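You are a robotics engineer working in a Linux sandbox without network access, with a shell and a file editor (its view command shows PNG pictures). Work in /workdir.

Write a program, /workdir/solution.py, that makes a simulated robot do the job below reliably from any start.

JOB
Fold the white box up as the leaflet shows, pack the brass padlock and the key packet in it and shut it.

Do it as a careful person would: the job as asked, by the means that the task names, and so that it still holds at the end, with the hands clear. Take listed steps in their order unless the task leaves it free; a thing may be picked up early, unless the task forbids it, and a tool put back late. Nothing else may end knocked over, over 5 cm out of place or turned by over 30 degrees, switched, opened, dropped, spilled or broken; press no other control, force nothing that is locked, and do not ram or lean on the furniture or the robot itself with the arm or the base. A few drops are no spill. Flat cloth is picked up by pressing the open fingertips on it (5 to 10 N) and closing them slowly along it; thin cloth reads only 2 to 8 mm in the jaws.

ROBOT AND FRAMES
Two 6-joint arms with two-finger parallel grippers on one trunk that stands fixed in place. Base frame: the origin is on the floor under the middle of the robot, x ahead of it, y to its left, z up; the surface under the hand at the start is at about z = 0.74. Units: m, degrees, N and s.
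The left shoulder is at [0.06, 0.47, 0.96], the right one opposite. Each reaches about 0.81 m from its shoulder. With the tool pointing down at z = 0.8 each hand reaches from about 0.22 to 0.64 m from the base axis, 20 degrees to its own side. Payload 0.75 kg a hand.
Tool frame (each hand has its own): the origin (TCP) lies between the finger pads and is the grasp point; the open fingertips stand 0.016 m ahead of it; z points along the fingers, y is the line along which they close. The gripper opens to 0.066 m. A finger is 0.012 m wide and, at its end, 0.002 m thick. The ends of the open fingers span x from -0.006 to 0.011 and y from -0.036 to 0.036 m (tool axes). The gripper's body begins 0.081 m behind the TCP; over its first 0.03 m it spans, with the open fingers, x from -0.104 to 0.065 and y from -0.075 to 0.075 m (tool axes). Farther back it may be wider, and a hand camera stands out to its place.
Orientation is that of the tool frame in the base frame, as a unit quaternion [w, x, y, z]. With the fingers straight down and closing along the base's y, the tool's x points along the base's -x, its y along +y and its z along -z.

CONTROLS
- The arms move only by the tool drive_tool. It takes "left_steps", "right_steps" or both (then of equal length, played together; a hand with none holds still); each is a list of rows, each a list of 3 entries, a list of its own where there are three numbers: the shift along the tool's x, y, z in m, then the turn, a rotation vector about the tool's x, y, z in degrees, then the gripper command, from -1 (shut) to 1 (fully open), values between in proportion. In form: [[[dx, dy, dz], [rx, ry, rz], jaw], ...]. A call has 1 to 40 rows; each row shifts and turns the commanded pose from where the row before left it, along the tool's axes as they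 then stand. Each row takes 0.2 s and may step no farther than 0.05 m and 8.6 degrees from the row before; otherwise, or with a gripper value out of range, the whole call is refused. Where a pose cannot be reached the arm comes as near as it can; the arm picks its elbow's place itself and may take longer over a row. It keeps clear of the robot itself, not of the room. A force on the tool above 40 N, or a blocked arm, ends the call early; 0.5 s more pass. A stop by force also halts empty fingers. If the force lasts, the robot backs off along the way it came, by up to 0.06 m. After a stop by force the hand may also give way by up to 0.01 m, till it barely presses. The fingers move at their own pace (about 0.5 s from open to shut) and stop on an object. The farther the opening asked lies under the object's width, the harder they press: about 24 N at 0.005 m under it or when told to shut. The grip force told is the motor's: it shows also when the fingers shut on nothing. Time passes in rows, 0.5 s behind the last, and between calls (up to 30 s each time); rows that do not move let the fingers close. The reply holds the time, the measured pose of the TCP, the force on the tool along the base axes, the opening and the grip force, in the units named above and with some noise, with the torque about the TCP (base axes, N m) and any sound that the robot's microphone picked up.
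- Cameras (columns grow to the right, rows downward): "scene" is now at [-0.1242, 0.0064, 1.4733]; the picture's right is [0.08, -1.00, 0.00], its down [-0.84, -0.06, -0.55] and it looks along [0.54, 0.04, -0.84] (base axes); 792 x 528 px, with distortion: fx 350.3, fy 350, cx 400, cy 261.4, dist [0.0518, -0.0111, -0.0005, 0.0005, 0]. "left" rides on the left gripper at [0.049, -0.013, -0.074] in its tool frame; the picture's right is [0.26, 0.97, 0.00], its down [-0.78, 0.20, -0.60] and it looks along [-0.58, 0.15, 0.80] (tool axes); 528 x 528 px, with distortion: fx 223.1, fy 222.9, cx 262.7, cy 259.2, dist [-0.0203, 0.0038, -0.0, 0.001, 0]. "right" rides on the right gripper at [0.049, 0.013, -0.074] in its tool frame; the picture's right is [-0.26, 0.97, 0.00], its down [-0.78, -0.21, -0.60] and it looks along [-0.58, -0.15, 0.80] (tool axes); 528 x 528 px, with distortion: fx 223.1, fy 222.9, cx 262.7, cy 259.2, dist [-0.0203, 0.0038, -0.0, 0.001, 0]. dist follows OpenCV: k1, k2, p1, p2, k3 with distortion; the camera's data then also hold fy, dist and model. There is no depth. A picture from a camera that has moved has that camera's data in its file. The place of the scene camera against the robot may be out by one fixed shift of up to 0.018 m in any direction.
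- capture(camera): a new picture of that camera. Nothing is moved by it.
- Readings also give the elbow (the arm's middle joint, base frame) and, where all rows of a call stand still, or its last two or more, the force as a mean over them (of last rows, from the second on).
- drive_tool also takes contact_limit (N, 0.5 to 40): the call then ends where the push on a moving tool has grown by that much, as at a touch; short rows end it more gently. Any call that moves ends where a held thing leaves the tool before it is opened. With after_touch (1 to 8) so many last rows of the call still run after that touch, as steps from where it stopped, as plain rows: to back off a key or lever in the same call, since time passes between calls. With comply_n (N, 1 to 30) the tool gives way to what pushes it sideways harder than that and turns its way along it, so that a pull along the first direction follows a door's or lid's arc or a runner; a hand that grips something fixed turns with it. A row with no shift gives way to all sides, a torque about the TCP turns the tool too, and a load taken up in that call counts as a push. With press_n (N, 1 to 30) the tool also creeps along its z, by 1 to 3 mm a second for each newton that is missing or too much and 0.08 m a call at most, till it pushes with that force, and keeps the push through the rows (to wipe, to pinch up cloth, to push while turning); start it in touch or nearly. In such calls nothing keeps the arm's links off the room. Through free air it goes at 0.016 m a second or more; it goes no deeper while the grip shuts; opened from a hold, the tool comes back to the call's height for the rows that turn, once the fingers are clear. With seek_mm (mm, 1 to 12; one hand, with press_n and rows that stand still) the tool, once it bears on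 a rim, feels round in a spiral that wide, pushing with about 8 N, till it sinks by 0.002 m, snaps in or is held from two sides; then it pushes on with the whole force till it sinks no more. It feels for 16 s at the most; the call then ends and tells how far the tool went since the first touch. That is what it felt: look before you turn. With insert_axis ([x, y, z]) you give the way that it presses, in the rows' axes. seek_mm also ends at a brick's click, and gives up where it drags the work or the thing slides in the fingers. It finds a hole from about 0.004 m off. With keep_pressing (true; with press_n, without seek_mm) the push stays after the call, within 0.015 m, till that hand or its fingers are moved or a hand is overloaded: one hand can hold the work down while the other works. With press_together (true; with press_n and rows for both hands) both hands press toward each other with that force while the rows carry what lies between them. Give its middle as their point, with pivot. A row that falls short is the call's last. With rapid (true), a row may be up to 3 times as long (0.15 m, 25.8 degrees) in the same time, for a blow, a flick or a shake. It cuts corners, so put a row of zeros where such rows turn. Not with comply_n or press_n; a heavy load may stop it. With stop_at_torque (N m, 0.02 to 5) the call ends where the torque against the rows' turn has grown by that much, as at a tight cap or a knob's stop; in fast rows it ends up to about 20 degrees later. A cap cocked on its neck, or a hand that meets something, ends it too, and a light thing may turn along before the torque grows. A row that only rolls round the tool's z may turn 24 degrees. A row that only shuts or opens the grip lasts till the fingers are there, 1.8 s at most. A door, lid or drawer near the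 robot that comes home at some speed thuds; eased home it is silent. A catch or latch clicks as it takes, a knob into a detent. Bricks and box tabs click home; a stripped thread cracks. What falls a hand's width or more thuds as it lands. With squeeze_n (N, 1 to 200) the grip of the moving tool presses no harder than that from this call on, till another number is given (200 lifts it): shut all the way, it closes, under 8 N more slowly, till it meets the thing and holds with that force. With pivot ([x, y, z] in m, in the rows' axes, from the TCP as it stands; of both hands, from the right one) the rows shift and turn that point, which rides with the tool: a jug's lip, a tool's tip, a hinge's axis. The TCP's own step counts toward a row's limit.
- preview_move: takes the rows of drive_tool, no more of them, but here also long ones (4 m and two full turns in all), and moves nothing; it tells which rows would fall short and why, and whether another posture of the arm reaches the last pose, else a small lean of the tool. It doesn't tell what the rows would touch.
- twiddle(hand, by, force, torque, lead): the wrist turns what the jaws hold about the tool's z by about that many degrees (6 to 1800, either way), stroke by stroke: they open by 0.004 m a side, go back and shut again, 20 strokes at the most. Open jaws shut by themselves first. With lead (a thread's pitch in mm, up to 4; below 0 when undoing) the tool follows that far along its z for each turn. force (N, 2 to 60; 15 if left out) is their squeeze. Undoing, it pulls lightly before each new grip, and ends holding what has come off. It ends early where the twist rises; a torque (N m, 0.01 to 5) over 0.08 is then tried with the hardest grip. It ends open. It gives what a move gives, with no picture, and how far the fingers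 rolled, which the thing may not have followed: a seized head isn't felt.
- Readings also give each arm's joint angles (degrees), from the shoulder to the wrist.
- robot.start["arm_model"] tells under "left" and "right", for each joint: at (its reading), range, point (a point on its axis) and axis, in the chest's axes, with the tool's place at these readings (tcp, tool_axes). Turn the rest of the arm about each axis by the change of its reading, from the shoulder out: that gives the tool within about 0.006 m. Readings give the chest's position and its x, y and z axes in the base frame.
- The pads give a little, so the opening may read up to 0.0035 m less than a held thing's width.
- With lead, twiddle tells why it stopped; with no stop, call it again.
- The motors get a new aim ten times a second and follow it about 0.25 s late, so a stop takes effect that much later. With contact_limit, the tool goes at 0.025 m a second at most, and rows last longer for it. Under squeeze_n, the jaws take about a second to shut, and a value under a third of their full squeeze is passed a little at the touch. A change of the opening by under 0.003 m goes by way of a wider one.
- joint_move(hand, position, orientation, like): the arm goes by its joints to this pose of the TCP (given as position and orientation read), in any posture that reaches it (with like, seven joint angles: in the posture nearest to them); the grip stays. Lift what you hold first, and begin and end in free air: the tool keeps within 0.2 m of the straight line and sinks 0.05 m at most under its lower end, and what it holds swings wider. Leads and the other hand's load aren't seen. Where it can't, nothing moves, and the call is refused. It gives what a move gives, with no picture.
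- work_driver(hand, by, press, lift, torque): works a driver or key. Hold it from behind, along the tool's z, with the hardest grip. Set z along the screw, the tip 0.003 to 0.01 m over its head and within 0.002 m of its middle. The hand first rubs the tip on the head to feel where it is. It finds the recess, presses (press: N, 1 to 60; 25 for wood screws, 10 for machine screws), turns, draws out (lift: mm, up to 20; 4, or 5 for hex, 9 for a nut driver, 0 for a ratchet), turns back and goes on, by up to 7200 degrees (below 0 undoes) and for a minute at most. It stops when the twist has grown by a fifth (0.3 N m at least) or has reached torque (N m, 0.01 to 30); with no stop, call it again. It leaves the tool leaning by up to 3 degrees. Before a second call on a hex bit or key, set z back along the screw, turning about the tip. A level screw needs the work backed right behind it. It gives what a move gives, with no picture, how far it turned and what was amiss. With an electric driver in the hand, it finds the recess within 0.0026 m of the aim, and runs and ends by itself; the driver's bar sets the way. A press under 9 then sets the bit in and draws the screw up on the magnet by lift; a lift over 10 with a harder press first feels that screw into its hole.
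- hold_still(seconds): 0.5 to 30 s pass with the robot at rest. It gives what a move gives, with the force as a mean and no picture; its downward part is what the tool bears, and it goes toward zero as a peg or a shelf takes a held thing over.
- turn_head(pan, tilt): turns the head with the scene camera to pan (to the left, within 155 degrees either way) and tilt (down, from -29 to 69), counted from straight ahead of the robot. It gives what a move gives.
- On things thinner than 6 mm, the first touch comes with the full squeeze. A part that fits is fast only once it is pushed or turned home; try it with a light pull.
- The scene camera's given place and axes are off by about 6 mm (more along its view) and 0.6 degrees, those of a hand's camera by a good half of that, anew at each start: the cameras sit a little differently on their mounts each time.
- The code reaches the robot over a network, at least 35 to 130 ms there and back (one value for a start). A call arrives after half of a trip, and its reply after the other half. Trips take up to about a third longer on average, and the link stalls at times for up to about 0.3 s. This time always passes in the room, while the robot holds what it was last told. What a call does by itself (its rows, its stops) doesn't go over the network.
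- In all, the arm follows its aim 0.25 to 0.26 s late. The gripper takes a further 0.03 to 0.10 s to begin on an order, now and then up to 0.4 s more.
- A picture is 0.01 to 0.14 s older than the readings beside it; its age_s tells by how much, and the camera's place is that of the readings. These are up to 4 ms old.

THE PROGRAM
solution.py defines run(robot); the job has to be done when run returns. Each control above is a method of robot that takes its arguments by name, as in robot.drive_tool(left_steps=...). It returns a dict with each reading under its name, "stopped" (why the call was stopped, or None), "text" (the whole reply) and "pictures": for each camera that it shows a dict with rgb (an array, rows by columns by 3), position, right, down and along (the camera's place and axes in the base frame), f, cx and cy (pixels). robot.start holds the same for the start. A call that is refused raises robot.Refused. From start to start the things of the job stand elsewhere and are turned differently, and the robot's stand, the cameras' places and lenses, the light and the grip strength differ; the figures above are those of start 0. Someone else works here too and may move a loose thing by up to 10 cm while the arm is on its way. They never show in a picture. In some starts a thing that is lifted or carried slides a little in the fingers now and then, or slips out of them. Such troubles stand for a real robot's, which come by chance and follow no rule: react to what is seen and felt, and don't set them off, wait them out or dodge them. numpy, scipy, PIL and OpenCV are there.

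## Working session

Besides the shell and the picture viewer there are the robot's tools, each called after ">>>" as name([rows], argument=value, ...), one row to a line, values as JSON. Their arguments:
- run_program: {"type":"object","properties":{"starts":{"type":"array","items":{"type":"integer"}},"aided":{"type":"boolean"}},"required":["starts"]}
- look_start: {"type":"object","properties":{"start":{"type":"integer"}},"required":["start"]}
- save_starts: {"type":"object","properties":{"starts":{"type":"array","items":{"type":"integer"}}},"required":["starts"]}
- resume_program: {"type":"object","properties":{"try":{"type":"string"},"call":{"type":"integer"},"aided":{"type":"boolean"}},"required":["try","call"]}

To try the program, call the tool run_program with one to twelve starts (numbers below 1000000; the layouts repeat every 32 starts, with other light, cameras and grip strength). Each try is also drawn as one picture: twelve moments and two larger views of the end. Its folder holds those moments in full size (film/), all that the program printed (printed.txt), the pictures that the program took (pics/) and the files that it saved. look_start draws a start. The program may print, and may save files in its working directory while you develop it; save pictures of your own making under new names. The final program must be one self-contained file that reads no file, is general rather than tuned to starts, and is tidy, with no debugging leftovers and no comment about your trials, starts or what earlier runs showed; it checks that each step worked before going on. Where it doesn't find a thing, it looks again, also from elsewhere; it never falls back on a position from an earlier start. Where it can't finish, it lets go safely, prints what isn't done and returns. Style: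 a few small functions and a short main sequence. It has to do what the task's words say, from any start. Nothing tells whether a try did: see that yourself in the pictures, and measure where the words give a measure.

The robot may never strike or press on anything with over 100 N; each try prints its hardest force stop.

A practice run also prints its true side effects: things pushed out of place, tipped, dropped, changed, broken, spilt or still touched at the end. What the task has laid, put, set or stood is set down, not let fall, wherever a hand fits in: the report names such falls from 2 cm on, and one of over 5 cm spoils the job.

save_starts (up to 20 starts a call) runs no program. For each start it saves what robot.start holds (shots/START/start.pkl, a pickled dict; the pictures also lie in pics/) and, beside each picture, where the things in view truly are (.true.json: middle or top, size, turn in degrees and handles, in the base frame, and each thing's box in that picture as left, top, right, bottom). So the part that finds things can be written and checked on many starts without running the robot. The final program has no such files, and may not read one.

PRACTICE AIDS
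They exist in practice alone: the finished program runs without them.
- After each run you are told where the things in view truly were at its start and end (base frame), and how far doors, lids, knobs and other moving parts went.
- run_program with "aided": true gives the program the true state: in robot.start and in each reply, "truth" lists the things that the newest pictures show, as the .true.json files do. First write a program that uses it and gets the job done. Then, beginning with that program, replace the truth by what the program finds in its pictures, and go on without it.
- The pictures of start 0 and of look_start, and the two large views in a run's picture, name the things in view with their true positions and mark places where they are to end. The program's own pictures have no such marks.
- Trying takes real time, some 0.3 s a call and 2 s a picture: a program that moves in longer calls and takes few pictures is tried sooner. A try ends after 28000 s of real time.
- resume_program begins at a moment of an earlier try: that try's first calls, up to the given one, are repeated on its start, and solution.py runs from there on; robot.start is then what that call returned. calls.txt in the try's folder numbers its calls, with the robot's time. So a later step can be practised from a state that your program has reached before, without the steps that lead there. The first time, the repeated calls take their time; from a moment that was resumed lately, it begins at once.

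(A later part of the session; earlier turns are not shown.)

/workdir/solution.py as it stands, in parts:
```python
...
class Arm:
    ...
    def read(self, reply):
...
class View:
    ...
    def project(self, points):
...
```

>>> run_program(starts=[2,5,8,12,13,14,18,3], aided=true)

```text
start 2: the program ran to its end; ended at 281 s after 175 calls; force stops 0; side effects: none; picture: runs/082_start2/film.png
truly, at the start (base frame, m): white box middle [0.469, -0.122, 0.741], turned 175.0 degrees; brass padlock middle [0.291, 0.162, 0.748], turned 54.0 degrees; white box inside top [0.469, -0.124, 0.743], turned 175.0 degrees; key packet middle [0.442, 0.141, 0.748], turned -158.0 degrees; white box inner wall middle [0.484, 0.035, 0.741], turned to -0.0 degrees (shut 90.0, open 0.0); white box right front ear middle [0.366, -0.015, 0.741], turned to -0.0 degrees (shut 90.0, open 0.0); white box wall top middle [0.481, 0.005, 0.741], turned to -0.0 degrees (shut 90.0, open 0.0); white box front wall middle [0.478, -0.024, 0.741], turned to -0.0 degrees (shut 90.0, open 0.0); white box right side middle [0.357, -0.112, 0.741], turned to -0.0 degrees (shut 90.0, open 0.0); white box right back ear middle [0.348, -0.209, 0.741], turned to 0.0 degrees (shut 90.0, open 0.0); lever key middle [0.366, 0.477, 0.781], turned -90.0 degrees; white box left front ear middle [0.591, -0.035, 0.741], turned to -0.0 degrees (shut 90.0, open 0.0); white box back wall middle [0.46, -0.22, 0.741], turned to -0.0 degrees (shut 90.0, open 0.0); white box right lid wing middle [0.35, -0.307, 0.741], turned to 0.0 degrees (shut 90.0, open 0.0); white box lid middle [0.452, -0.313, 0.741], turned to -0.0 degrees (shut 90.0, open 0.0); white box left side middle [0.582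, -0.133, 0.741], turned to -0.0 degrees (shut 90.0, open 0.0)
truly, at the end (base frame, m): white box middle [0.469, -0.122, 0.741], turned 175.0 degrees; brass padlock middle [0.284, 0.214, 0.748], turned 91.0 degrees; white box inside top [0.469, -0.124, 0.743], turned 175.0 degrees; key packet middle [0.461, 0.213, 0.748], turned 178.0 degrees; lever key middle [0.366, 0.477, 0.781], turned -90.0 degrees; white box lid middle [0.452, -0.313, 0.741], turned to -0.0 degrees (shut 90.0, open 0.0); white box back wall middle [0.46, -0.22, 0.741], turned to -0.0 degrees (shut 90.0, open 0.0); white box lid flap middle [0.444, -0.401, 0.741], turned to 0.0 degrees (shut 90.0, open 0.0); white box left lid wing middle [0.553, -0.325, 0.741], turned to 0.0 degrees (shut 90.0, open 0.0); white box right lid wing middle [0.35, -0.307, 0.741], turned to 0.0 degrees (shut 90.0, open 0.0); white box left back ear middle [0.573, -0.23, 0.741], turned to 0.0 degrees (shut 90.0, open 0.0); white box right back ear middle [0.348, -0.209, 0.741], turned to 0.0 degrees (shut 90.0, open 0.0); leaflet middle [0.719, -0.226, 0.873], turned -88.0 degrees; deadbolt middle [0.364, 0.643, 0.749], turned -86.0 degrees; white box left side middle [0.582, -0.133, 0.741], turned to -0.0 degrees (shut 90.0, open 0.0); white box right side middle [0.357, -0.112, 0.741], turned to -0.0 degrees (shut 90.0, open 0.0)
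truly, parts that move: white box inner wall turns from 90 (shut) to 0 (open) degrees: -0 at the start, -0 to -0 on the way, -0 at the end; white box right front ear turns from 90 (shut) to 0 (open) degrees: -0 at the start, -0 to -0 on the way, -0 at the end; white box wall top turns from 90 (shut) to 0 (open) degrees: -0 at the start, -0 to -0 on the way, -0 at the end; white box front wall turns from 90 (shut) to 0 (open) degrees: -0 at the start, -0 to -0 on the way, -0 at the end; white box right side turns from 90 (shut) to 0 (open) degrees: -0 at the start, -0 to -0 on the way, -0 at the end; white box right back ear turns from 90 (shut) to 0 (open) degrees: 0 at the start, 0 to 0 on the way, 0 at the end; white box left front ear turns from 90 (shut) to 0 (open) degrees: -0 at the start, -0 to -0 on the way, -0 at the end; white box back wall turns from 90 (shut) to 0 (open) degrees: -0 at the start, -0 to -0 on the way, -0 at the end
FAILED the packet is not to be seen t281 box 469 -122 175   l0.17 l0.16 l0.21 l0.31 l0.07 l0.09

start 5: the program ran to its end; ended at 820 s after 390 calls; force stops 0; side effects: none; picture: runs/082_start5/film.png
truly, at the start (base frame, m): white box middle [0.43, -0.057, 0.741], turned -170.0 degrees; brass padlock middle [0.313, 0.152, 0.748], turned -141.0 degrees; white box inside top [0.43, -0.059, 0.743], turned -170.0 degrees; key packet middle [0.601, 0.171, 0.748], turned -150.0 degrees; white box right back ear middle [0.335, -0.172, 0.741], turned to 0.0 degrees (shut 90.0, open 0.0); white box back wall middle [0.446, -0.154, 0.741], turned to -0.0 degrees (shut 90.0, open 0.0); white box right side middle [0.318, -0.076, 0.741], turned to -0.0 degrees (shut 90.0, open 0.0); white box right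 lid wing middle [0.362, -0.266, 0.741], turned to 0.0 degrees (shut 90.0, open 0.0); white box lid middle [0.462, -0.246, 0.741], turned to -0.0 degrees (shut 90.0, open 0.0); deadbolt middle [0.364, 0.643, 0.749], turned -86.0 degrees; keyhole curtain middle [0.426, 0.722, 0.749], turned -65.0 degrees; lock case middle [0.403, 0.848, 0.76], turned -90.0 degrees; white box left back ear middle [0.558, -0.134, 0.741], turned to 0.0 degrees (shut 90.0, open 0.0); white box left lid wing middle [0.563, -0.232, 0.741], turned to 0.0 degrees (shut 90.0, open 0.0); white box left side middle [0.541, -0.038, 0.741], turned to -0.0 degrees (shut 90.0, open 0.0); white box lid flap middle [0.477, -0.333, 0.741], turned to 0.0 degrees (shut 90.0, open 0.0)
truly, at the end (base frame, m): white box wall top middle [0.384, 0.109, 0.795], turned to 87.5 degrees (shut 90.0, open 0.0); white box front wall middle [0.384, 0.112, 0.768], turned to 89.5 degrees (shut 90.0, open 0.0); white box inner wall middle [0.384, 0.105, 0.769], turned to 91.7 degrees (shut 90.0, open 0.0); white box lid flap middle [0.385, 0.1, 0.767], turned to 85.0 degrees (shut 90.0, open 0.0); white box lid middle [0.385, 0.033, 0.792], turned to 94.7 degrees (shut 90.0, open 0.0); white box left lid wing middle [0.465, 0.036, 0.772], turned to 95.6 degrees (shut 90.0, open 0.0); white box left side middle [0.471, 0.041, 0.768], turned to 90.3 degrees (shut 90.0, open 0.0); white box right lid wing middle [0.304, 0.035, 0.772], turned to 94.2 degrees (shut 90.0, open 0.0); white box right side middle [0.298, 0.039, 0.768], turned to 89.7 degrees (shut 90.0, open 0.0); white box back wall middle [0.386, -0.033, 0.768], turned to 87.8 degrees (shut 90.0, open 0.0); leaflet middle [0.725, -0.16, 0.873], turned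 -91.0 degrees; lever key middle [0.366, 0.477, 0.781], turned -90.0 degrees
truly, parts that move: white box right back ear turns from 90 (shut) to 0 (open) degrees: 0 at the start, -37.7 to 159.4 on the way, 89.5 at the end; white box back wall turns from 90 (shut) to 0 (open) degrees: -0 at the start, -0.6 to 90.5 on the way, 87.8 at the end; white box right side turns from 90 (shut) to 0 (open) degrees: -0 at the start, -0 to 149.1 on the way, 89.7 at the end; white box right lid wing turns from 90 (shut) to 0 (open) degrees: 0 at the start, 0 to 160.8 on the way, 94.2 at the end; white box lid turns from 90 (shut) to 0 (open) degrees: -0 at the start, -0.3 to 94.7 on the way, 94.7 at the end; white box left back ear turns from 90 (shut) to 0 (open) degrees: 0 at the start, -40.5 to 162.6 on the way, 89.5 at the end; white box left lid wing turns from 90 (shut) to 0 (open) degrees: 0 at the start, 0 to 164.1 on the way, 95.6 at the end; white box left side turns from 90 (shut) to 0 (open) degrees: -0 at the start, -0 to 151.4 on the way, 90.3 at the end
END t820 box 385 40 180  R=90 L=90 rf=90 lf=90 rb=90 lb=90 F=90 T=88 I=92 B=88 lid=95 rw=94 lw=96 flap=85

start 8: the program ran to its end; ended at 517 s after 247 calls; force stops 1, the hardest at 40 N; side effects: pk box is still touched; picture: runs/082_start8/film.png
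truly, at the start (base frame, m): white box middle [0.342, 0.022, 0.741], turned -151.0 degrees; brass padlock middle [0.309, 0.299, 0.748], turned 152.0 degrees; white box inside top [0.343, 0.021, 0.743], turned -151.0 degrees; key packet middle [0.438, 0.278, 0.748], turned -91.0 degrees; white box right side middle [0.244, -0.033, 0.741], turned to -0.0 degrees (shut 90.0, open 0.0); white box right back ear middle [0.292, -0.118, 0.741], turned to 0.0 degrees (shut 90.0, open 0.0); white box back wall middle [0.391, -0.063, 0.741], turned to -0.0 degrees (shut 90.0, open 0.0); white box right front ear middle [0.196, 0.052, 0.741], turned to -0.0 degrees (shut 90.0, open 0.0); white box front wall middle [0.294, 0.108, 0.741], turned to -0.0 degrees (shut 90.0, open 0.0); white box wall top middle [0.28, 0.134, 0.741], turned to -0.0 degrees (shut 90.0, open 0.0); white box left side middle [0.441, 0.078, 0.741], turned to -0.0 degrees (shut 90.0, open 0.0); white box inner wall middle [0.265, 0.16, 0.741], turned to -0.0 degrees (shut 90.0, open 0.0); white box right lid wing middle [0.349, -0.197, 0.741], turned to 0.0 degrees (shut 90.0, open 0.0); white box lid middle [0.436, -0.144, 0.741], turned to 0.0 degrees (shut 90.0, open 0.0); white box left back ear middle [0.489, -0.007, 0.741], turned to 0.0 degrees (shut 90.0, open 0.0); white box left front ear middle [0.393, 0.163, 0.741], turned to -0.0 degrees (shut 90.0, open 0.0)
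truly, at the end (base frame, m): white box middle [0.389, -0.021, 0.741], turned -179.0 degrees; brass padlock middle [0.296, 0.279, 0.748], turned 89.0 degrees; white box inside top [0.389, -0.023, 0.743], turned -179.0 degrees; key packet middle [0.438, 0.278, 0.748], turned -91.0 degrees; white box wall top middle [0.388, 0.047, 0.795], turned to 75.5 degrees (shut 90.0, open 0.0); white box back wall middle [0.391, -0.12, 0.741], turned to 0.1 degrees (shut 90.0, open 0.0); white box inner wall middle [0.388, 0.043, 0.77], turned to 103.5 degrees (shut 90.0, open 0.0); white box left back ear middle [0.448, -0.093, 0.768], turned to 80.5 degrees (shut 90.0, open 0.0); white box front wall middle [0.388, 0.05, 0.768], turned to 89.7 degrees (shut 90.0, open 0.0); white box right back ear middle [0.333, -0.096, 0.768], turned to 78.9 degrees (shut 90.0, open 0.0); white box left side middle [0.475, -0.02, 0.768], turned to 89.9 degrees (shut 90.0, open 0.0); white box right side middle [0.302, -0.023, 0.768], turned to 89.4 degrees (shut 90.0, open 0.0); white box lid middle [0.393, -0.212, 0.742], turned to -0.0 degrees (shut 90.0, open 0.0); white box left lid wing middle [0.495, -0.214, 0.742], turned to 0.0 degrees (shut 90.0, open 0.0); white box right lid wing middle [0.291, -0.218, 0.742], turned to 0.1 degrees (shut 90.0, open 0.0); white box lid flap middle [0.395, -0.301, 0.742], turned to 0.2 degrees (shut 90.0, open 0.0)
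truly, parts that move: white box right side turns from 90 (shut) to 0 (open) degrees: -0 at the start, -0 to 157.5 on the way, 89.4 at the end; white box right back ear turns from 90 (shut) to 0 (open) degrees: 0 at the start, -64.4 to 160.6 on the way, 78.9 at the end; white box back wall turns from 90 (shut) to 0 (open) degrees: -0 at the start, -0.2 to 0.6 on the way, 0.1 at the end; white box right front ear turns from 90 (shut) to 0 (open) degrees: -0 at the start, -67.5 to 159 on the way, 89.6 at the end; white box front wall turns from 90 (shut) to 0 (open) degrees: -0 at the start, -0.1 to 90.5 on the way, 89.7 at the end; white box wall top turns from 90 (shut) to 0 (open) degrees: -0 at the start, -0.1 to 79.4 on the way, 75.5 at the end; white box left side turns from 90 (shut) to 0 (open) degrees: -0 at the start, -0 to 158.2 on the way, 89.9 at the end; white box inner wall turns from 90 (shut) to 0 (open) degrees: -0 at the start, -0.1 to 109.4 on the way, 103.5 at the end
CRASH t517 box 389 -21 181

start 12: the program ran to its end; ended at 490 s after 226 calls; force stops 1, the hardest at 40 N; side effects: pk box is still touched; picture: runs/082_start12/film.png
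truly, at the start (base frame, m): white box middle [0.375, -0.117, 0.741], turned -167.0 degrees; brass padlock middle [0.319, 0.121, 0.748], turned 57.0 degrees; white box inside top [0.376, -0.118, 0.743], turned -167.0 degrees; key packet middle [0.486, 0.171, 0.748], turned 111.0 degrees; white box inner wall middle [0.341, 0.037, 0.741], turned to -0.0 degrees (shut 90.0, open 0.0); white box wall top middle [0.347, 0.008, 0.741], turned to -0.0 degrees (shut 90.0, open 0.0); white box left front ear middle [0.464, 0.003, 0.741], turned to -0.0 degrees (shut 90.0, open 0.0); white box front wall middle [0.354, -0.021, 0.741], turned to -0.0 degrees (shut 90.0, open 0.0); white box right side middle [0.265, -0.141, 0.741], turned to -0.0 degrees (shut 90.0, open 0.0); white box right back ear middle [0.286, -0.237, 0.741], turned to 0.0 degrees (shut 90.0, open 0.0); white box back wall middle [0.397, -0.213, 0.741], turned to -0.0 degrees (shut 90.0, open 0.0); white box right front ear middle [0.244, -0.046, 0.741], turned to -0.0 degrees (shut 90.0, open 0.0); white box right lid wing middle [0.318, -0.329, 0.741], turned to 0.0 degrees (shut 90.0, open 0.0); white box lid middle [0.417, -0.304, 0.741], turned to -0.0 degrees (shut 90.0, open 0.0); white box left side middle [0.486, -0.092, 0.741], turned to -0.0 degrees (shut 90.0, open 0.0); white box left back ear middle [0.507, -0.187, 0.741], turned to 0.0 degrees (shut 90.0, open 0.0)
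truly, at the end (base frame, m): white box middle [0.396, -0.023, 0.741], turned 179.0 degrees; brass padlock middle [0.314, 0.266, 0.748], turned 91.0 degrees; white box inside top [0.396, -0.025, 0.743], turned 179.0 degrees; key packet middle [0.491, 0.266, 0.748], turned -179.0 degrees; white box wall top middle [0.397, 0.045, 0.795], turned to 76.3 degrees (shut 90.0, open 0.0); white box back wall middle [0.395, -0.122, 0.741], turned to 0.1 degrees (shut 90.0, open 0.0); white box inner wall middle [0.397, 0.041, 0.77], turned to 102.7 degrees (shut 90.0, open 0.0); white box left back ear middle [0.453, -0.091, 0.768], turned to 92.8 degrees (shut 90.0, open 0.0); white box front wall middle [0.397, 0.048, 0.768], turned to 89.6 degrees (shut 90.0, open 0.0); white box right back ear middle [0.338, -0.089, 0.769], turned to 94.9 degrees (shut 90.0, open 0.0); white box right front ear middle [0.339, 0.046, 0.769], turned to 89.6 degrees (shut 90.0, open 0.0); white box left side middle [0.483, -0.024, 0.768], turned to 89.2 degrees (shut 90.0, open 0.0); white box right side middle [0.309, -0.023, 0.768], turned to 88.6 degrees (shut 90.0, open 0.0); white box lid middle [0.395, -0.215, 0.742], turned to -0.0 degrees (shut 90.0, open 0.0); white box left lid wing middle [0.496, -0.219, 0.742], turned to 0.0 degrees (shut 90.0, open 0.0); white box right lid wing middle [0.293, -0.217, 0.742], turned to 0.1 degrees (shut 90.0, open 0.0)
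truly, parts that move: white box inner wall turns from 90 (shut) to 0 (open) degrees: -0 at the start, -0 to 110.5 on the way, 102.7 at the end; white box wall top turns from 90 (shut) to 0 (open) degrees: -0 at the start, -0 to 76.3 on the way, 76.3 at the end; white box left front ear turns from 90 (shut) to 0 (open) degrees: -0 at the start, -64.6 to 160.4 on the way, 89.6 at the end; white box front wall turns from 90 (shut) to 0 (open) degrees: -0 at the start, -0.1 to 90.3 on the way, 89.6 at the end; white box right side turns from 90 (shut) to 0 (open) degrees: -0 at the start, -0 to 157.1 on the way, 88.6 at the end; white box right back ear turns from 90 (shut) to 0 (open) degrees: 0 at the start, -63.2 to 165.8 on the way, 94.9 at the end; white box back wall turns from 90 (shut) to 0 (open) degrees: -0 at the start, -0.3 to 0.2 on the way, 0.1 at the end; white box right front ear turns from 90 (shut) to 0 (open) degrees: -0 at the start, -66.2 to 158.9 on the way, 89.6 at the end
CRASH t490 box 396 -23 179

start 13: the program ran to its end; ended at 724 s after 343 calls; force stops 0; side effects: none; picture: runs/082_start13/film.png
truly, at the start (base frame, m): white box middle [0.446, -0.094, 0.741], turned -162.0 degrees; brass padlock middle [0.49, 0.254, 0.748], turned 92.0 degrees; white box inside top [0.447, -0.095, 0.743], turned -162.0 degrees; key packet middle [0.52, 0.178, 0.748], turned -105.0 degrees; white box inner wall middle [0.398, 0.056, 0.741], turned to -0.0 degrees (shut 90.0, open 0.0); white box wall top middle [0.407, 0.028, 0.741], turned to -0.0 degrees (shut 90.0, open 0.0); white box right side middle [0.338, -0.128, 0.741], turned to 0.0 degrees (shut 90.0, open 0.0); white box right front ear middle [0.309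, -0.036, 0.741], turned to -0.0 degrees (shut 90.0, open 0.0); white box front wall middle [0.416, 0.0, 0.741], turned to -0.0 degrees (shut 90.0, open 0.0); white box left front ear middle [0.524, 0.034, 0.741], turned to -0.0 degrees (shut 90.0, open 0.0); white box right back ear middle [0.369, -0.221, 0.741], turned to 0.0 degrees (shut 90.0, open 0.0); white box back wall middle [0.476, -0.187, 0.741], turned to -0.0 degrees (shut 90.0, open 0.0); white box left side middle [0.554, -0.059, 0.741], turned to -0.0 degrees (shut 90.0, open 0.0); white box right lid wing middle [0.409, -0.31, 0.741], turned to 0.0 degrees (shut 90.0, open 0.0); white box lid middle [0.505, -0.276, 0.741], turned to 0.0 degrees (shut 90.0, open 0.0); white box left back ear middle [0.584, -0.152, 0.741], turned to 0.0 degrees (shut 90.0, open 0.0)
truly, at the end (base frame, m): white box middle [0.393, 0.04, 0.741], turned -179.0 degrees; brass padlock middle [0.423, 0.029, 0.751], turned -176.0 degrees; white box inside top [0.393, 0.038, 0.743], turned -179.0 degrees; key packet middle [0.544, 0.282, 0.748], turned 1.0 degrees; white box lid flap middle [0.397, -0.178, 0.875], turned to 60.4 degrees (shut 90.0, open 0.0); white box left lid wing middle [0.475, -0.117, 0.831], turned to 96.8 degrees (shut 90.0, open 0.0); white box lid middle [0.396, -0.128, 0.813], turned to -0.1 degrees (shut 90.0, open 0.0); lever key middle [0.416, 0.577, 0.781], turned -90.0 degrees; white box right lid wing middle [0.315, -0.12, 0.831], turned to 93.6 degrees (shut 90.0, open 0.0); white box back wall middle [0.395, -0.053, 0.757], turned to 36.8 degrees (shut 90.0, open 0.0); white box left back ear middle [0.451, -0.027, 0.768], turned to 91.2 degrees (shut 90.0, open 0.0); white box right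 back ear middle [0.337, -0.029, 0.768], turned to 91.0 degrees (shut 90.0, open 0.0); leaflet middle [0.776, -0.156, 0.873], turned -88.0 degrees; deadbolt middle [0.414, 0.743, 0.749], turned -86.0 degrees; lock cover middle [0.513, 0.713, 0.747], turned -93.0 degrees; white box left side middle [0.48, 0.041, 0.768], turned to 90.3 degrees (shut 90.0, open 0.0)
truly, parts that move: white box inner wall turns from 90 (shut) to 0 (open) degrees: -0 at the start, -0 to 109.2 on the way, 94.2 at the end; white box wall top turns from 90 (shut) to 0 (open) degrees: -0 at the start, -0 to 85 on the way, 85 at the end; white box right side turns from 90 (shut) to 0 (open) degrees: 0 at the start, 0 to 154.4 on the way, 90.2 at the end; white box right front ear turns from 90 (shut) to 0 (open) degrees: -0 at the start, -57.4 to 159.7 on the way, 89.6 at the end; white box front wall turns from 90 (shut) to 0 (open) degrees: -0 at the start, -0.1 to 90 on the way, 89.5 at the end; white box left front ear turns from 90 (shut) to 0 (open) degrees: -0 at the start, -44.7 to 160.6 on the way, 89.6 at the end; white box right back ear turns from 90 (shut) to 0 (open) degrees: 0 at the start, -52.3 to 159.9 on the way, 91 at the end; white box back wall turns from 90 (shut) to 0 (open) degrees: -0 at the start, -0.7 to 87.3 on the way, 36.8 at the end
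FAILED the packet is not to be seen t724 box 393 40 181  R=90 L=90 rf=90 lf=90 rb=91 lb=91 F=90 T=85 I=94 B=37 rw=94 lw=97 flap=60

start 14: the program ran to its end; ended at 784 s after 361 calls; force stops 0; side effects: none; picture: runs/082_start14/film.png
truly, at the start (base frame, m): white box middle [0.384, -0.144, 0.741], turned -174.0 degrees; brass padlock middle [0.534, 0.099, 0.748], turned -127.0 degrees; white box inside top [0.384, -0.146, 0.743], turned -174.0 degrees; key packet middle [0.63, 0.191, 0.748], turned 154.0 degrees; white box back wall middle [0.395, -0.242, 0.741], turned to -0.0 degrees (shut 90.0, open 0.0); white box right side middle [0.272, -0.156, 0.741], turned to 0.0 degrees (shut 90.0, open 0.0); white box right back ear middle [0.283, -0.253, 0.741], turned to 0.0 degrees (shut 90.0, open 0.0); white box inner wall middle [0.367, 0.013, 0.741], turned to -0.0 degrees (shut 90.0, open 0.0); white box left side middle [0.497, -0.131, 0.741], turned to -0.0 degrees (shut 90.0, open 0.0); white box front wall middle [0.373, -0.046, 0.741], turned to -0.0 degrees (shut 90.0, open 0.0); white box left back ear middle [0.507, -0.228, 0.741], turned to 0.0 degrees (shut 90.0, open 0.0); white box lid middle [0.405, -0.334, 0.741], turned to -0.0 degrees (shut 90.0, open 0.0); white box wall top middle [0.37, -0.017, 0.741], turned to -0.0 degrees (shut 90.0, open 0.0); white box right front ear middle [0.261, -0.059, 0.741], turned to -0.0 degrees (shut 90.0, open 0.0); white box right lid wing middle [0.304, -0.348, 0.741], turned to 0.0 degrees (shut 90.0, open 0.0); white box left front ear middle [0.486, -0.034, 0.741], turned to -0.0 degrees (shut 90.0, open 0.0)
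truly, at the end (base frame, m): white box wall top middle [0.376, 0.111, 0.795], turned to 90.4 degrees (shut 90.0, open 0.0); white box front wall middle [0.376, 0.114, 0.768], turned to 89.5 degrees (shut 90.0, open 0.0); white box inner wall middle [0.376, 0.107, 0.768], turned to 88.8 degrees (shut 90.0, open 0.0); white box lid flap middle [0.376, 0.102, 0.766], turned to 84.9 degrees (shut 90.0, open 0.0); white box lid middle [0.376, 0.035, 0.791], turned to 94.8 degrees (shut 90.0, open 0.0); white box left side middle [0.463, 0.042, 0.768], turned to 90.3 degrees (shut 90.0, open 0.0); white box right lid wing middle [0.295, 0.038, 0.771], turned to 92.8 degrees (shut 90.0, open 0.0); white box right side middle [0.29, 0.042, 0.768], turned to 90.2 degrees (shut 90.0, open 0.0); white box back wall middle [0.376, -0.03, 0.768], turned to 87.8 degrees (shut 90.0, open 0.0); leaflet middle [0.711, -0.098, 0.873], turned -96.0 degrees; lever key middle [0.366, 0.527, 0.781], turned -90.0 degrees
truly, parts that move: white box back wall turns from 90 (shut) to 0 (open) degrees: -0 at the start, -0.4 to 90.6 on the way, 87.8 at the end; white box right side turns from 90 (shut) to 0 (open) degrees: 0 at the start, 0 to 156.9 on the way, 90.2 at the end; white box right back ear turns from 90 (shut) to 0 (open) degrees: 0 at the start, -62.7 to 160.1 on the way, 89.5 at the end; white box inner wall turns from 90 (shut) to 0 (open) degrees: -0 at the start, -0.1 to 110 on the way, 88.8 at the end; white box left side turns from 90 (shut) to 0 (open) degrees: -0 at the start, -0 to 151.6 on the way, 90.3 at the end; white box front wall turns from 90 (shut) to 0 (open) degrees: -0 at the start, -0.1 to 90.5 on the way, 89.5 at the end; white box left back ear turns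 from 90 (shut) to 0 (open) degrees: 0 at the start, -42.1 to 160 on the way, 89.5 at the end; white box lid turns from 90 (shut) to 0 (open) degrees: -0 at the start, -0.2 to 94.8 on the way, 94.8 at the end
END t783 box 376 42 180  R=90 L=90 rf=90 lf=90 rb=90 lb=90 F=90 T=90 I=89 B=88 lid=95 rw=93 lw=96 flap=85

start 18: the program ran to its end; ended at 793 s after 384 calls; force stops 0; side effects: none; picture: runs/082_start18/film.png
truly, at the start (base frame, m): white box middle [0.413, -0.08, 0.741], turned 154.0 degrees; brass padlock middle [0.347, 0.101, 0.748], turned -130.0 degrees; white box inside top [0.412, -0.081, 0.743], turned 154.0 degrees; key packet middle [0.605, 0.136, 0.748], turned -129.0 degrees; white box back wall middle [0.37, -0.168, 0.741], turned to -0.0 degrees (shut 90.0, open 0.0); white box right back ear middle [0.268, -0.119, 0.741], turned to 0.0 degrees (shut 90.0, open 0.0); white box right side middle [0.311, -0.031, 0.741], turned to -0.0 degrees (shut 90.0, open 0.0); white box right lid wing middle [0.236, -0.211, 0.741], turned to 0.0 degrees (shut 90.0, open 0.0); white box lid middle [0.33, -0.252, 0.741], turned to -0.0 degrees (shut 90.0, open 0.0); white box right front ear middle [0.353, 0.057, 0.741], turned to -0.0 degrees (shut 90.0, open 0.0); white box inner wall middle [0.481, 0.062, 0.741], turned to -0.0 degrees (shut 90.0, open 0.0); white box wall top middle [0.468, 0.036, 0.741], turned to -0.0 degrees (shut 90.0, open 0.0); white box left back ear middle [0.472, -0.217, 0.741], turned to 0.0 degrees (shut 90.0, open 0.0); white box front wall middle [0.455, 0.009, 0.741], turned to -0.0 degrees (shut 90.0, open 0.0); white box left lid wing middle [0.42, -0.299, 0.741], turned to 0.0 degrees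 (shut 90.0, open 0.0); white box left side middle [0.515, -0.129, 0.741], turned to -0.0 degrees (shut 90.0, open 0.0)
truly, at the end (base frame, m): white box wall top middle [0.384, 0.119, 0.795], turned to 88.0 degrees (shut 90.0, open 0.0); white box front wall middle [0.384, 0.122, 0.768], turned to 89.5 degrees (shut 90.0, open 0.0); white box inner wall middle [0.384, 0.115, 0.769], turned to 91.2 degrees (shut 90.0, open 0.0); white box lid flap middle [0.384, 0.111, 0.767], turned to 85.0 degrees (shut 90.0, open 0.0); white box lid middle [0.384, 0.043, 0.792], turned to 94.7 degrees (shut 90.0, open 0.0); white box left lid wing middle [0.464, 0.046, 0.772], turned to 95.6 degrees (shut 90.0, open 0.0); white box left side middle [0.471, 0.051, 0.768], turned to 90.2 degrees (shut 90.0, open 0.0); white box right lid wing middle [0.304, 0.045, 0.772], turned to 94.8 degrees (shut 90.0, open 0.0); white box right side middle [0.298, 0.05, 0.768], turned to 90.4 degrees (shut 90.0, open 0.0); white box back wall middle [0.385, -0.022, 0.768], turned to 87.8 degrees (shut 90.0, open 0.0); leaflet middle [0.727, -0.176, 0.873], turned -92.0 degrees; lever key middle [0.366, 0.527, 0.781], turned -90.0 degrees
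truly, parts that move: white box back wall turns from 90 (shut) to 0 (open) degrees: -0 at the start, -0.4 to 90.5 on the way, 87.8 at the end; white box right back ear turns from 90 (shut) to 0 (open) degrees: 0 at the start, -71.4 to 161.3 on the way, 89.5 at the end; white box right side turns from 90 (shut) to 0 (open) degrees: -0 at the start, -0 to 158.7 on the way, 90.4 at the end; white box right lid wing turns from 90 (shut) to 0 (open) degrees: 0 at the start, 0 to 162.3 on the way, 94.8 at the end; white box lid turns from 90 (shut) to 0 (open) degrees: -0 at the start, -0.4 to 94.7 on the way, 94.7 at the end; white box right front ear turns from 90 (shut) to 0 (open) degrees: -0 at the start, -69.4 to 161.8 on the way, 89.6 at the end; white box inner wall turns from 90 (shut) to 0 (open) degrees: -0 at the start, -0.1 to 110.4 on the way, 91.2 at the end; white box wall top turns from 90 (shut) to 0 (open) degrees: -0 at the start, -0.1 to 88.1 on the way, 88 at the end
END t792 box 384 50 180  R=90 L=90 rf=90 lf=90 rb=90 lb=90 F=90 T=88 I=91 B=88 lid=95 rw=95 lw=96 flap=85

start 3: the program ran to its end; ended at 310 s after 161 calls; force stops 0; side effects: none; picture: runs/082_start3/film.png
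truly, at the start (base frame, m): white box middle [0.465, -0.177, 0.741], turned -12.0 degrees; brass padlock middle [0.383, 0.188, 0.748], turned -121.0 degrees; white box inside top [0.465, -0.176, 0.743], turned -12.0 degrees; key packet middle [0.607, 0.177, 0.748], turned -143.0 degrees; white box left side middle [0.354, -0.154, 0.741], turned to -0.0 degrees (shut 90.0, open 0.0); white box left back ear middle [0.375, -0.058, 0.741], turned to 0.0 degrees (shut 90.0, open 0.0); white box left front ear middle [0.334, -0.249, 0.741], turned to -0.0 degrees (shut 90.0, open 0.0); white box left lid wing middle [0.405, 0.034, 0.741], turned to 0.0 degrees (shut 90.0, open 0.0); white box lid flap middle [0.523, 0.096, 0.741], turned to 0.0 degrees (shut 90.0, open 0.0); white box back wall middle [0.485, -0.081, 0.741], turned to -0.0 degrees (shut 90.0, open 0.0); white box front wall middle [0.445, -0.273, 0.741], turned to -0.0 degrees (shut 90.0, open 0.0); white box lid middle [0.505, 0.01, 0.741], turned to 0.0 degrees (shut 90.0, open 0.0); white box wall top middle [0.439, -0.303, 0.741], turned to -0.0 degrees (shut 90.0, open 0.0); white box inner wall middle [0.432, -0.331, 0.741], turned to -0.0 degrees (shut 90.0, open 0.0); white box right side middle [0.576, -0.201, 0.741], turned to -0.0 degrees (shut 90.0, open 0.0); lever key middle [0.416, 0.527, 0.781], turned -90.0 degrees
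truly, at the end (base frame, m): white box middle [0.49, -0.065, 0.742], turned -15.0 degrees; brass padlock middle [0.454, -0.216, 0.751], turned 86.0 degrees; white box inside top [0.491, -0.064, 0.743], turned -15.0 degrees; key packet middle [0.564, -0.222, 0.752], turned -4.0 degrees; white box left back ear middle [0.406, 0.058, 0.742], turned to 0.3 degrees (shut 90.0, open 0.0); white box front wall middle [0.466, -0.16, 0.742], turned to -0.0 degrees (shut 90.0, open 0.0); white box wall top middle [0.458, -0.189, 0.741], turned to -0.0 degrees (shut 90.0, open 0.0); white box left front ear middle [0.356, -0.131, 0.742], turned to -0.0 degrees (shut 90.0, open 0.0); white box left lid wing middle [0.441, 0.149, 0.742], turned to 0.2 degrees (shut 90.0, open 0.0); white box inner wall middle [0.451, -0.218, 0.741], turned to 0.1 degrees (shut 90.0, open 0.0); white box back wall middle [0.515, 0.03, 0.741], turned to 0.0 degrees (shut 90.0, open 0.0); white box left side middle [0.381, -0.037, 0.742], turned to 0.3 degrees (shut 90.0, open 0.0); white box lid middle [0.539, 0.12, 0.741], turned to -0.0 degrees (shut 90.0, open 0.0); white box right front ear middle [0.575, -0.188, 0.742], turned to -0.0 degrees (shut 90.0, open 0.0); white box right side middle [0.6, -0.094, 0.742], turned to 0.0 degrees (shut 90.0, open 0.0); white box lid flap middle [0.561, 0.205, 0.742], turned to 0.0 degrees (shut 90.0, open 0.0)
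truly, parts that move: white box left side turns from 90 (shut) to 0 (open) degrees: -0 at the start, -0 to 0.3 on the way, 0.3 at the end; white box left back ear turns from 90 (shut) to 0 (open) degrees: 0 at the start, 0 to 0.3 on the way, 0.3 at the end; white box left front ear turns from 90 (shut) to 0 (open) degrees: -0 at the start, -0 to -0 on the way, -0 at the end; white box left lid wing turns from 90 (shut) to 0 (open) degrees: 0 at the start, 0 to 0.2 on the way, 0.2 at the end; white box lid flap turns from 90 (shut) to 0 (open) degrees: 0 at the start, 0 to 0 on the way, 0 at the end; white box back wall turns from 90 (shut) to 0 (open) degrees: -0 at the start, -0.1 to -0 on the way, 0 at the end; white box front wall turns from 90 (shut) to 0 (open) degrees: -0 at the start, -0 to -0 on the way, -0 at the end; white box lid turns from 90 (shut) to 0 (open) degrees: 0 at the start, 0 to 0.1 on the way, -0 at the end
FAILED the box would not slide to its place t310 box 490 -65 345
```

```bash
cd /workdir; for r in 8 12; do echo == $r; grep -A22 '^front' runs/082_start$r/log.txt | cut -c1-150 | grep -v '^    ' | head -22; done; for r in 5 13 14 18; do echo == $r; grep -A7 '^front' runs/082_start$r/log.txt | tail -5| cut -c1-150; done
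```

```text
== 8
front
  off 1 1st(-2 T=17 I=16) 2nd(-2 F=4) F=-0.1 T=38.6 I=18.1 [34. 40.] held - [34. 40.] F[-11.  19.   7.]
  creased t431 box 397 -28 180  T=17 I=6 l e[1 2 1] r[0 0 0] F[-6  2  6] g0.0/21
  over t437 box 397 -27 180  F=90.5 T=34.8 I=13.6 l e[-2 -3  2] r[0 0 0] F[-7  6  7] g56.3/0
  tight  F=88.9 T=79.4 I=88.6 l e[ 0 -3  1] r[-1  0  1] F[ 12 -14  -6] g17.0/22
  TROUBLE roll_front the inner wall did not go down t442 box 397 -27 180  F=88.9 T=79.4 I=88.6
look#216 0.87 t452 box 393 6 179  d[-1 -1] -0.8 rf=88(+4) rb=79(+13) lb=80(+11) F=50(-2) T=50(+38) I=44(+49) 
look#220 0.86 t459 box 393 6 179  d[ 0 -2] -0.8 rb=79(+13) lb=80(+11) T=50(+21) I=44(-21) 
look#228 0.86 t476 box 389 -25 181  d[ 0 -1] -0.7 rb=79(+13) lb=80(+11) T=50(+22) I=43(-21) 
front
  creased t484 box 389 -24 181  - l e[2 0 0] r[0 0 0] F[3 0 3] g66.0/0
  over t487 box 390 -24 181  rf=90 F=90 l e[-1  0  0] r[0 0 0] F[-12  17  10] g66.0/0
  tight t492 box 390 -25 181  F=90.0 T=70.7 I=109.4 l e[ 1  1 -3] r[0 0 0] F[ 11 -13  -7] g8.4/23
  slid  F=89.8 T=73.8 I=106.4 l e[1 1 0] r[0 0 0] F[-5  7 25] g8.5/23
  ! 497.2 stopped in row 2 (left hand): the force on the tool passed its limit at 40 N (the readings are from after the 
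  TROUBLE roll_front the arms were stopped: stopped in row 2 (left hand): the force on the tool passed its limi t497 box 390 -24 181  T=75 I=104
look#244 0.90 t507 box 389 -22 181  d[-1 -1] -0.1 rb=79(+13) lb=80(+11) F=90(-2) T=76(+12) I=104(-12) 
front
  creased t517 box 389 -21 181  - l e[ 0 -1  1] r[0 0 0] F[ 1 -2  4] g50.2/0
Traceback (most recent call last):
  File "solution.py", line 1498, in run
  File "solution.py", line 1504, in main
== 12
front
  off 1 1st(-2 T=17 I=17) 2nd(-5 T=28 I=21) T=41 [30. 41.] held - [30. 41.] F[-11.  19.   6.]
  creased  T=19 I=8 l e[ 2 -1  1] r[0 0 0] F[-6  2  6] g0.0/26
  over t460 box 397 -26 180  F=86.5 T=38.5 I=17.9 l e[ 0 -4  3] r[-1  0  0] F[-6  7  6] g56.2/1
  tight t465 box 398 -26 179  F=90.3 T=69.6 I=110.5 l e[3 0 0] r[0 0 0] F[ 4 -3 -2] g8.5/27
  slid  F=90.0 T=74.9 I=105.4 l e[3 0 3] r[0 0 0] F[-7 12 29] g8.5/27
  ! 470.3 stopped in row 3 (left hand): the force on the tool passed its limit at 40 N (the readings are from after the 
  TROUBLE roll_front the arms were stopped: stopped in row 3 (left hand): the force on the tool passed its limi t470 box 398 -26 179  rf=90 lf=90 F=90
look#223 0.96 t481 box 396 -23 179  d[ 0 -1] 0.3 rf=90(+3) lf=90(+4) F=90(-2) T=76(+12) I=103(-11) 
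front
  creased t490 box 396 -23 179  - l e[-1 -2  0] r[0 0 0] F[ 2 -4  4] g49.7/0
Traceback (most recent call last):
  File "solution.py", line 1498, in run
  File "solution.py", line 1504, in main
  File "solution.py", line 1418, in job
  File "solution.py", line 1355, in fold_tray
  File "solution.py", line 1365, in fold_front
  File "solution.py", line 1208, in attempt
  File "solution.py", line 942, in roll_front
== 5
  over t494 box 394 -28 180  F=90.5 T=35.4 I=13.3 l e[-1 -2  2] r[0 0 0] F[-7  7  7] g56.3/0
  tight  F=90.0 T=69.9 I=110.2 l e[ 1 -1  3] r[0 0 0] F[ 10 -11  -2] g8.3/22
  ! 503.2 heard: click, click
  slid  F=89.7 T=80.3 I=100.1 l e[1 0 5] r[ 0 -1  0] F[ 4 -5 29] g8.4/22
  free  F=89.5 T=80.5 I=98.6 l e[0 1 1] r[0 0 1] F[-8 12  1] g0.0/23
== 13
  over  F=85.5 T=36.0 I=19.8 l e[ 1 -5  6] r[-1  0  0] F[-4  5  6] g56.6/1
  tight  F=90.0 T=70.9 I=109.2 l e[-1  0  1] r[0 0 0] F[  8 -10  -3] g8.6/18
  ! 470.4 heard: click, click
  slid  F=89.6 T=81.0 I=99.4 l e[-1  0  2] r[0 0 0] F[-2  3 27] g8.6/18
  free  F=89.5 T=81.5 I=97.7 l e[-1  2 -1] r[0 0 0] F[-7 10  0] g0.0/20
== 14
  over  F=90.5 T=34.3 I=14.4 l e[-1 -4  3] r[-1  0  1] F[-6  7  6] g56.3/0
  tight  F=90.1 T=70.1 I=110.0 l e[ 2 -1  2] r[0 0 0] F[ 3 -2 -2] g8.1/28
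  slid  F=89.8 T=74.8 I=105.5 l e[ 2 -1  5] r[0 0 0] F[-1  0 30] g8.1/29
  free  F=89.6 T=76.5 I=102.6 l e[ 0  2 -3] r[0 0 0] F[-3  5  0] g0.0/22
  ! 486.8 heard: click, click
== 18
  over t479 box 386 -19 179  F=89.9 T=33.6 I=16.7 l e[-3 -2  2] r[0 0 0] F[-5  7  6] g55.9/1
  tight t484 box 386 -20 179  F=90.0 T=69.7 I=110.4 l e[0 1 2] r[0 0 0] F[ 5 -4 -4] g8.5/19
  ! 488.1 heard: click, click
  slid t488 box 387 -20 179  F=89.7 T=80.3 I=100.1 l e[0 1 3] r[0 0 0] F[ 1 -1 27] g8.6/20
  free t490 box 387 -19 179  F=89.5 T=80.7 I=98.4 l e[-1  0  1] r[0 0 0] F[-8 12  1] g0.1/26
```

```bash
cd /workdir && for r in 5 14 18; do echo == $r; grep -B3 -A12 '^shut' runs/082_start$r/log.txt | cut -c1-130; done; echo; head -24 runs/082_start2/log.txt | cut -c1-110; echo;  tail -22 runs/082_start13/log.txt | cut -c1-110
```

```text
== 5
look#369 0.80 t774 box 382 32 180  d[0 0] 0.0 T=82(+5) 
  holds padlock [0.5299999713897705, 0.6399999856948853, 0.15000000596046448]
  holds packet [0.4699999988079071, 0.5299999713897705, 0.14000000059604645]
shut
  over t788 box 382 32 180  T=88 I=92 B=90 lid=57 r e[-2 -1 -1] r[0 0 0] F[-5 -7  5] g65.5/0
  backed  lid=61 r e[-2 -2 -1] r[0 0 0] F[-8 -9  6] g65.7/0
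  pushed t795 box 385 36 180  lid=58 flap=102 l e[-2  1 -1] r[0 0 0] F[-7  9  1] g0.0/25
  tucked t798 box 386 40 181  lid=70 flap=112 r e[ 0 -1  3] r[ 0  0 -1] F[ -7 -12  15] g65.9/1
  tucked  - r e[ 0 -1  2] r[ 0  0 -1] F[ -6 -13  16] g65.8/0
  tucked  - r e[ 0 -1  2] r[ 0  0 -1] F[ -6 -13  16] g65.8/0
  away t801 box 385 40 180  B=88 lid=90 flap=90 r e[ 0 -1  2] r[ 0  0 -1] F[ -6 -13  16] g65.8/0
  down  rb=90 lb=90 r e[-6 -3 -5] r[-1  1  0] F[ -9 -10   3] g65.8/0
  pressed  lid=95 flap=85 l e[-2  0 -1] r[0 0 0] F[-1  0  4] g0.0/25
look#390 0.76 t820 box 385 40 180  d[1 1] 0.7 T=88(+1) I=92(+0) B=88(+13) lid=95(-15) flap=85(+1) 
END t820 box 385 40 180  R=90 L=90 rf=90 lf=90 rb=90 lb=90 F=90 T=88 I=92 B=88 lid=95 rw=94 lw=96 flap=85
== 14
look#338 0.81 t734 box 377 34 180  d[-1  0] 0.3  
  holds padlock [0.5600000023841858, 0.6600000262260437, 0.15000000596046448]
  holds packet [0.47999998927116394, 0.47999998927116394, 0.14000000059604645]
shut
  over t749 box 377 34 180  B=90 lid=57 r e[-3  1  1] r[0 0 0] F[-5 -6  5] g66.1/0
  backed  lid=61 r e[-2  0  0] r[0 0 1] F[-6 -8  4] g66.1/0
  pushed t756 box 381 37 179  lid=58 flap=100 l e[-3  2 -1] r[0 0 0] F[-8 11  0] g0.0/26
  tucked t758 box 383 46 180  flap=110 r e[ 3  2 13] r[ 2 -1  0] F[ -8 -15  20] g66.1/0
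  tucked  - r e[ 3  3 12] r[ 2 -1  0] F[-11 -18  27] g66.1/0
  tucked  - r e[ 3  3 12] r[ 2 -1  0] F[ -8 -16  26] g66.1/0
  away t764 box 377 43 180  rb=90 lb=90 B=88 lid=92 flap=87 r e[2 0 1] r[1 0 0] F[ 1 -3 16] g66.1/0
  down t765 box 376 42 180  - r e[-5 -3 -6] r[-1  0  0] F[ -7 -10   2] g66.1/0
  pressed  lid=95 flap=85 l e[-4 -1 -1] r[0 0 0] F[ 2 -3  5] g0.0/25
look#361 0.91 t783 box 376 42 180  d[-1  2] 1.0 B=88(-3) lid=95(+1) flap=85(+1) 
END t783 box 376 42 180  R=90 L=90 rf=90 lf=90 rb=90 lb=90 F=90 T=90 I=89 B=88 lid=95 rw=93 lw=96 flap=85
== 18
look#361 0.81 t746 box 382 41 181  d[1 0] -0.8  
  holds padlock [0.5799999833106995, 0.7099999785423279, 0.14000000059604645]
  holds packet [0.4300000071525574, 0.41999998688697815, 0.12999999523162842]
shut
  over t760 box 382 41 181  T=88 I=91 B=90 lid=56 r e[-2  0  1] r[0 0 0] F[-7 -8  6] g65.9/0
  backed  lid=61 r e[-2 -1  0] r[0 0 0] F[-8 -9  6] g65.9/0
  pushed t767 box 386 44 180  lid=58 flap=101 l e[ 0  1 -2] r[1 0 0] F[-8 11  0] g0.0/26
  tucked t769 box 387 52 181  lid=68 flap=114 r e[0 1 5] r[ 0  0 -1] F[ -8 -13  15] g65.9/0
  tucked  - r e[1 1 5] r[ 1  0 -1] F[ -5 -11  18] g65.9/0
  tucked  - r e[1 1 5] r[ 1  0 -1] F[ -8 -14  20] g65.9/0
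  away t774 box 384 51 180  rb=90 lb=90 B=88 lid=92 flap=88 r e[1 1 5] r[ 1  0 -1] F[-4 -9 22] g65.9/0
  down t775 box 384 50 180  lid=94 r e[-5 -2 -6] r[-1  1  1] F[-10 -12   2] g65.9/0
  pressed  flap=85 l e[ 0  0 -2] r[0 0 0] F[0 1 4] g0.0/26
look#384 0.91 t792 box 384 50 180  d[1 2] 0.3 rb=90(+3) T=88(-0) I=91(+1) B=88(-3) lid=95(+1) flap=85(+1) 
END t792 box 384 50 180  R=90 L=90 rf=90 lf=90 rb=90 lb=90 F=90 T=88 I=91 B=88 lid=95 rw=95 lw=96 flap=85

ready [(10, np.float64(4.0)), (10, np.float64(1.4))] t99 box 469 -122 175  [-0.   2.6] room 250 625 245
  found padlock 0.66 [302 155] 50 d[-2  0] -4
  found packet 0.29 [444 145] 110 d[2 1] -2
  found packet 0.18 [352 -15] 60 d[ -90 -159] -52
  found packet 0.37 [440 161] 110 d[-2 17] -2
  found packet 0.23 [218  39] 0 d[-224 -105] 68
  found packet 0.22 [680 267] 130 d[238 123] 18
  rehome False l e[-6 -5 -1] r[0 0 0] F[-11   5  -4] g66.0/0
  found packet 0.33 [440 163] 110 d[-2 19] -2
  found packet 0.41 [440 161] 110 d[-2 17] -2
  found padlock 0.76 [303 156] 53 d[-1  1] -1
  grip l e[ 0 -1  1] r[0 0 0] F[-5  4  6] g39.3/30
  rehome False r e[-6  1  0] r[0 0 0] F[ 3  0 -1] g66.2/0
  found padlock 0.68 [298 219] 90 d[-2  2] -1
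  found packet 0.29 [444 145] 110 d[2 1] -2
  found packet 0.18 [352  -9] 60 d[ -90 -153] -52
  found packet 0.38 [438 161] 110 d[-4 17] -2
  found packet 0.20 [ 220 -229] 0 d[-222 -373] 68
  found packet 0.22 [ 224 -413] 0 d[-218 -557] 68
  found packet 0.33 [438 163] 110 d[-4 19] -2
  found packet 0.41 [440 161] 110 d[-2 17] -2
  found packet 0.29 [444 145] 110 d[2 1] -2
  found packet 0.18 [352 -13] 60 d[ -90 -157] -52
  found packet 0.38 [438 161] 110 d[-4 17] -2

raise_lid back
  up t660 box 396 36 181  B=86 lid=10 r e[-1  0  2] r[0 0 0] F[-7 -8  3] g0.0/20
look#311 0.78 t670 box 393 40 181  d[ 0 -1] -0.1 B=37(-1) 
  holds padlock [0.11999999731779099, 0.10999999940395355, 0.12999999523162842]
  holds packet [0.07000000029802322, 0.10999999940395355, 0.09000000357627869]
  found padlock 0.61 [467 288] 100 d[2 7] 12
  found padlock 0.71 [464 279] 85 d[-1 -2] -3
  grip l e[-1  1 -2] r[0 0 0] F[-9  3  4] g40.1/25
look#324 0.79 t697 box 393 40 181  d[ 0 -1] -0.1  
  holds padlock [0.5400000214576721, 0.6700000166893005, 0.14000000059604645]
  holds packet [0.11999999731779099, 0.10999999940395355, 0.07999999821186066]
  found packet 0.20 [543 292] 90 d[ 1 10] -1
  found packet 0.32 [545 298] 80 d[ 3 16] -11
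  found packet 0.17 [ 561 -360] 20 d[  19 -642] -71
  found packet 0.19 [ 621 -620] 50 d[  79 -902] -41
  found packet 0.19 [ 561 -100] 130 d[  19 -382] 39
  found packet 0.36 [545 300] 90 d[ 3 18] -1
  found packet 0.39 [545 300] 90 d[ 3 18] -1
  found packet 0.20 [ 743 -616] 50 d[ 201 -898] -41
  rehome False r e[2 0 7] r[0 0 0] F[13  5  1] g66.1/0
  found packet 0.17 [351 -92] 0 d[-191 -374] 89
FAILED the packet is not to be seen t724 box 393 40 181  R=90 L=90 rf=90 lf=90 rb=91 lb=91 F=90 T=85 I=94 B=37
```

```bash
cd /workdir && ls runs/082_start2/pics | sed -n '45,70p' | tr '\n' ' '; cat > tmp/m1.py <<'E'
import sys,json,glob,numpy as np
from PIL import Image
sys.path.insert(0,'/workdir')
G={}; exec(open('/workdir/solution.py').read(),G)
def load(f):
    J=json.load(open(f[:-4]+'.json')); J['rgb']=np.array(Image.open(f).convert('RGB')); return J
tiles=[]
for run,P,idx in (('082_start2',(0.442,0.141,0.75),slice(22,31)),('082_start13',(0.544,0.282,0.75),slice(-9,None))):
    row=[];row2=[]
    for f in sorted(glob.glob(f'/workdir/runs/{run}/pics/*.png'))[idx]:
        J=load(f); v=G['View'](J); u=v.project(np.array(P)); r=40 if 'scene' in f else 80
        if not(0<u[0]<J['rgb'].shape[1] and 0<u[1]<528) or len(row)>=5: continue
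        box=(int(u[0]-r),int(u[1]-r),int(u[0]+r),int(u[1]+r))
        row.append(np.array(Image.fromarray(J['rgb']).crop(box).resize((240,240))))
        m=np.stack([v.colours['white'],v.hidden>0,v.colours['blue']],-1).astype(np.uint8)*255
        row2.append(np.array(Image.fromarray(m).crop(box).resize((240,240))))
    for r_ in (row,row2): tiles.append(np.hstack(r_+[np.zeros((240,240,3),np.uint8)]*(5-len(r_))))
Image.fromarray(np.vstack(tiles)).save('/workdir/tmp/a.png')
E
python3 tmp/m1.py
```

```text
067_right.json 067_right.png 069_right.json 069_right.png 072_scene.json 072_scene.png 075_scene.json 075_scene.png 076_scene.json 076_scene.png 078_left.json 078_left.png 080_left.json 080_left.png 083_right.json 083_right.png 085_right.json 085_right.png 090_left.json 090_left.png 092_left.json 092_left.png 093_scene.json 093_scene.png 096_left.json 096_left.png 
```

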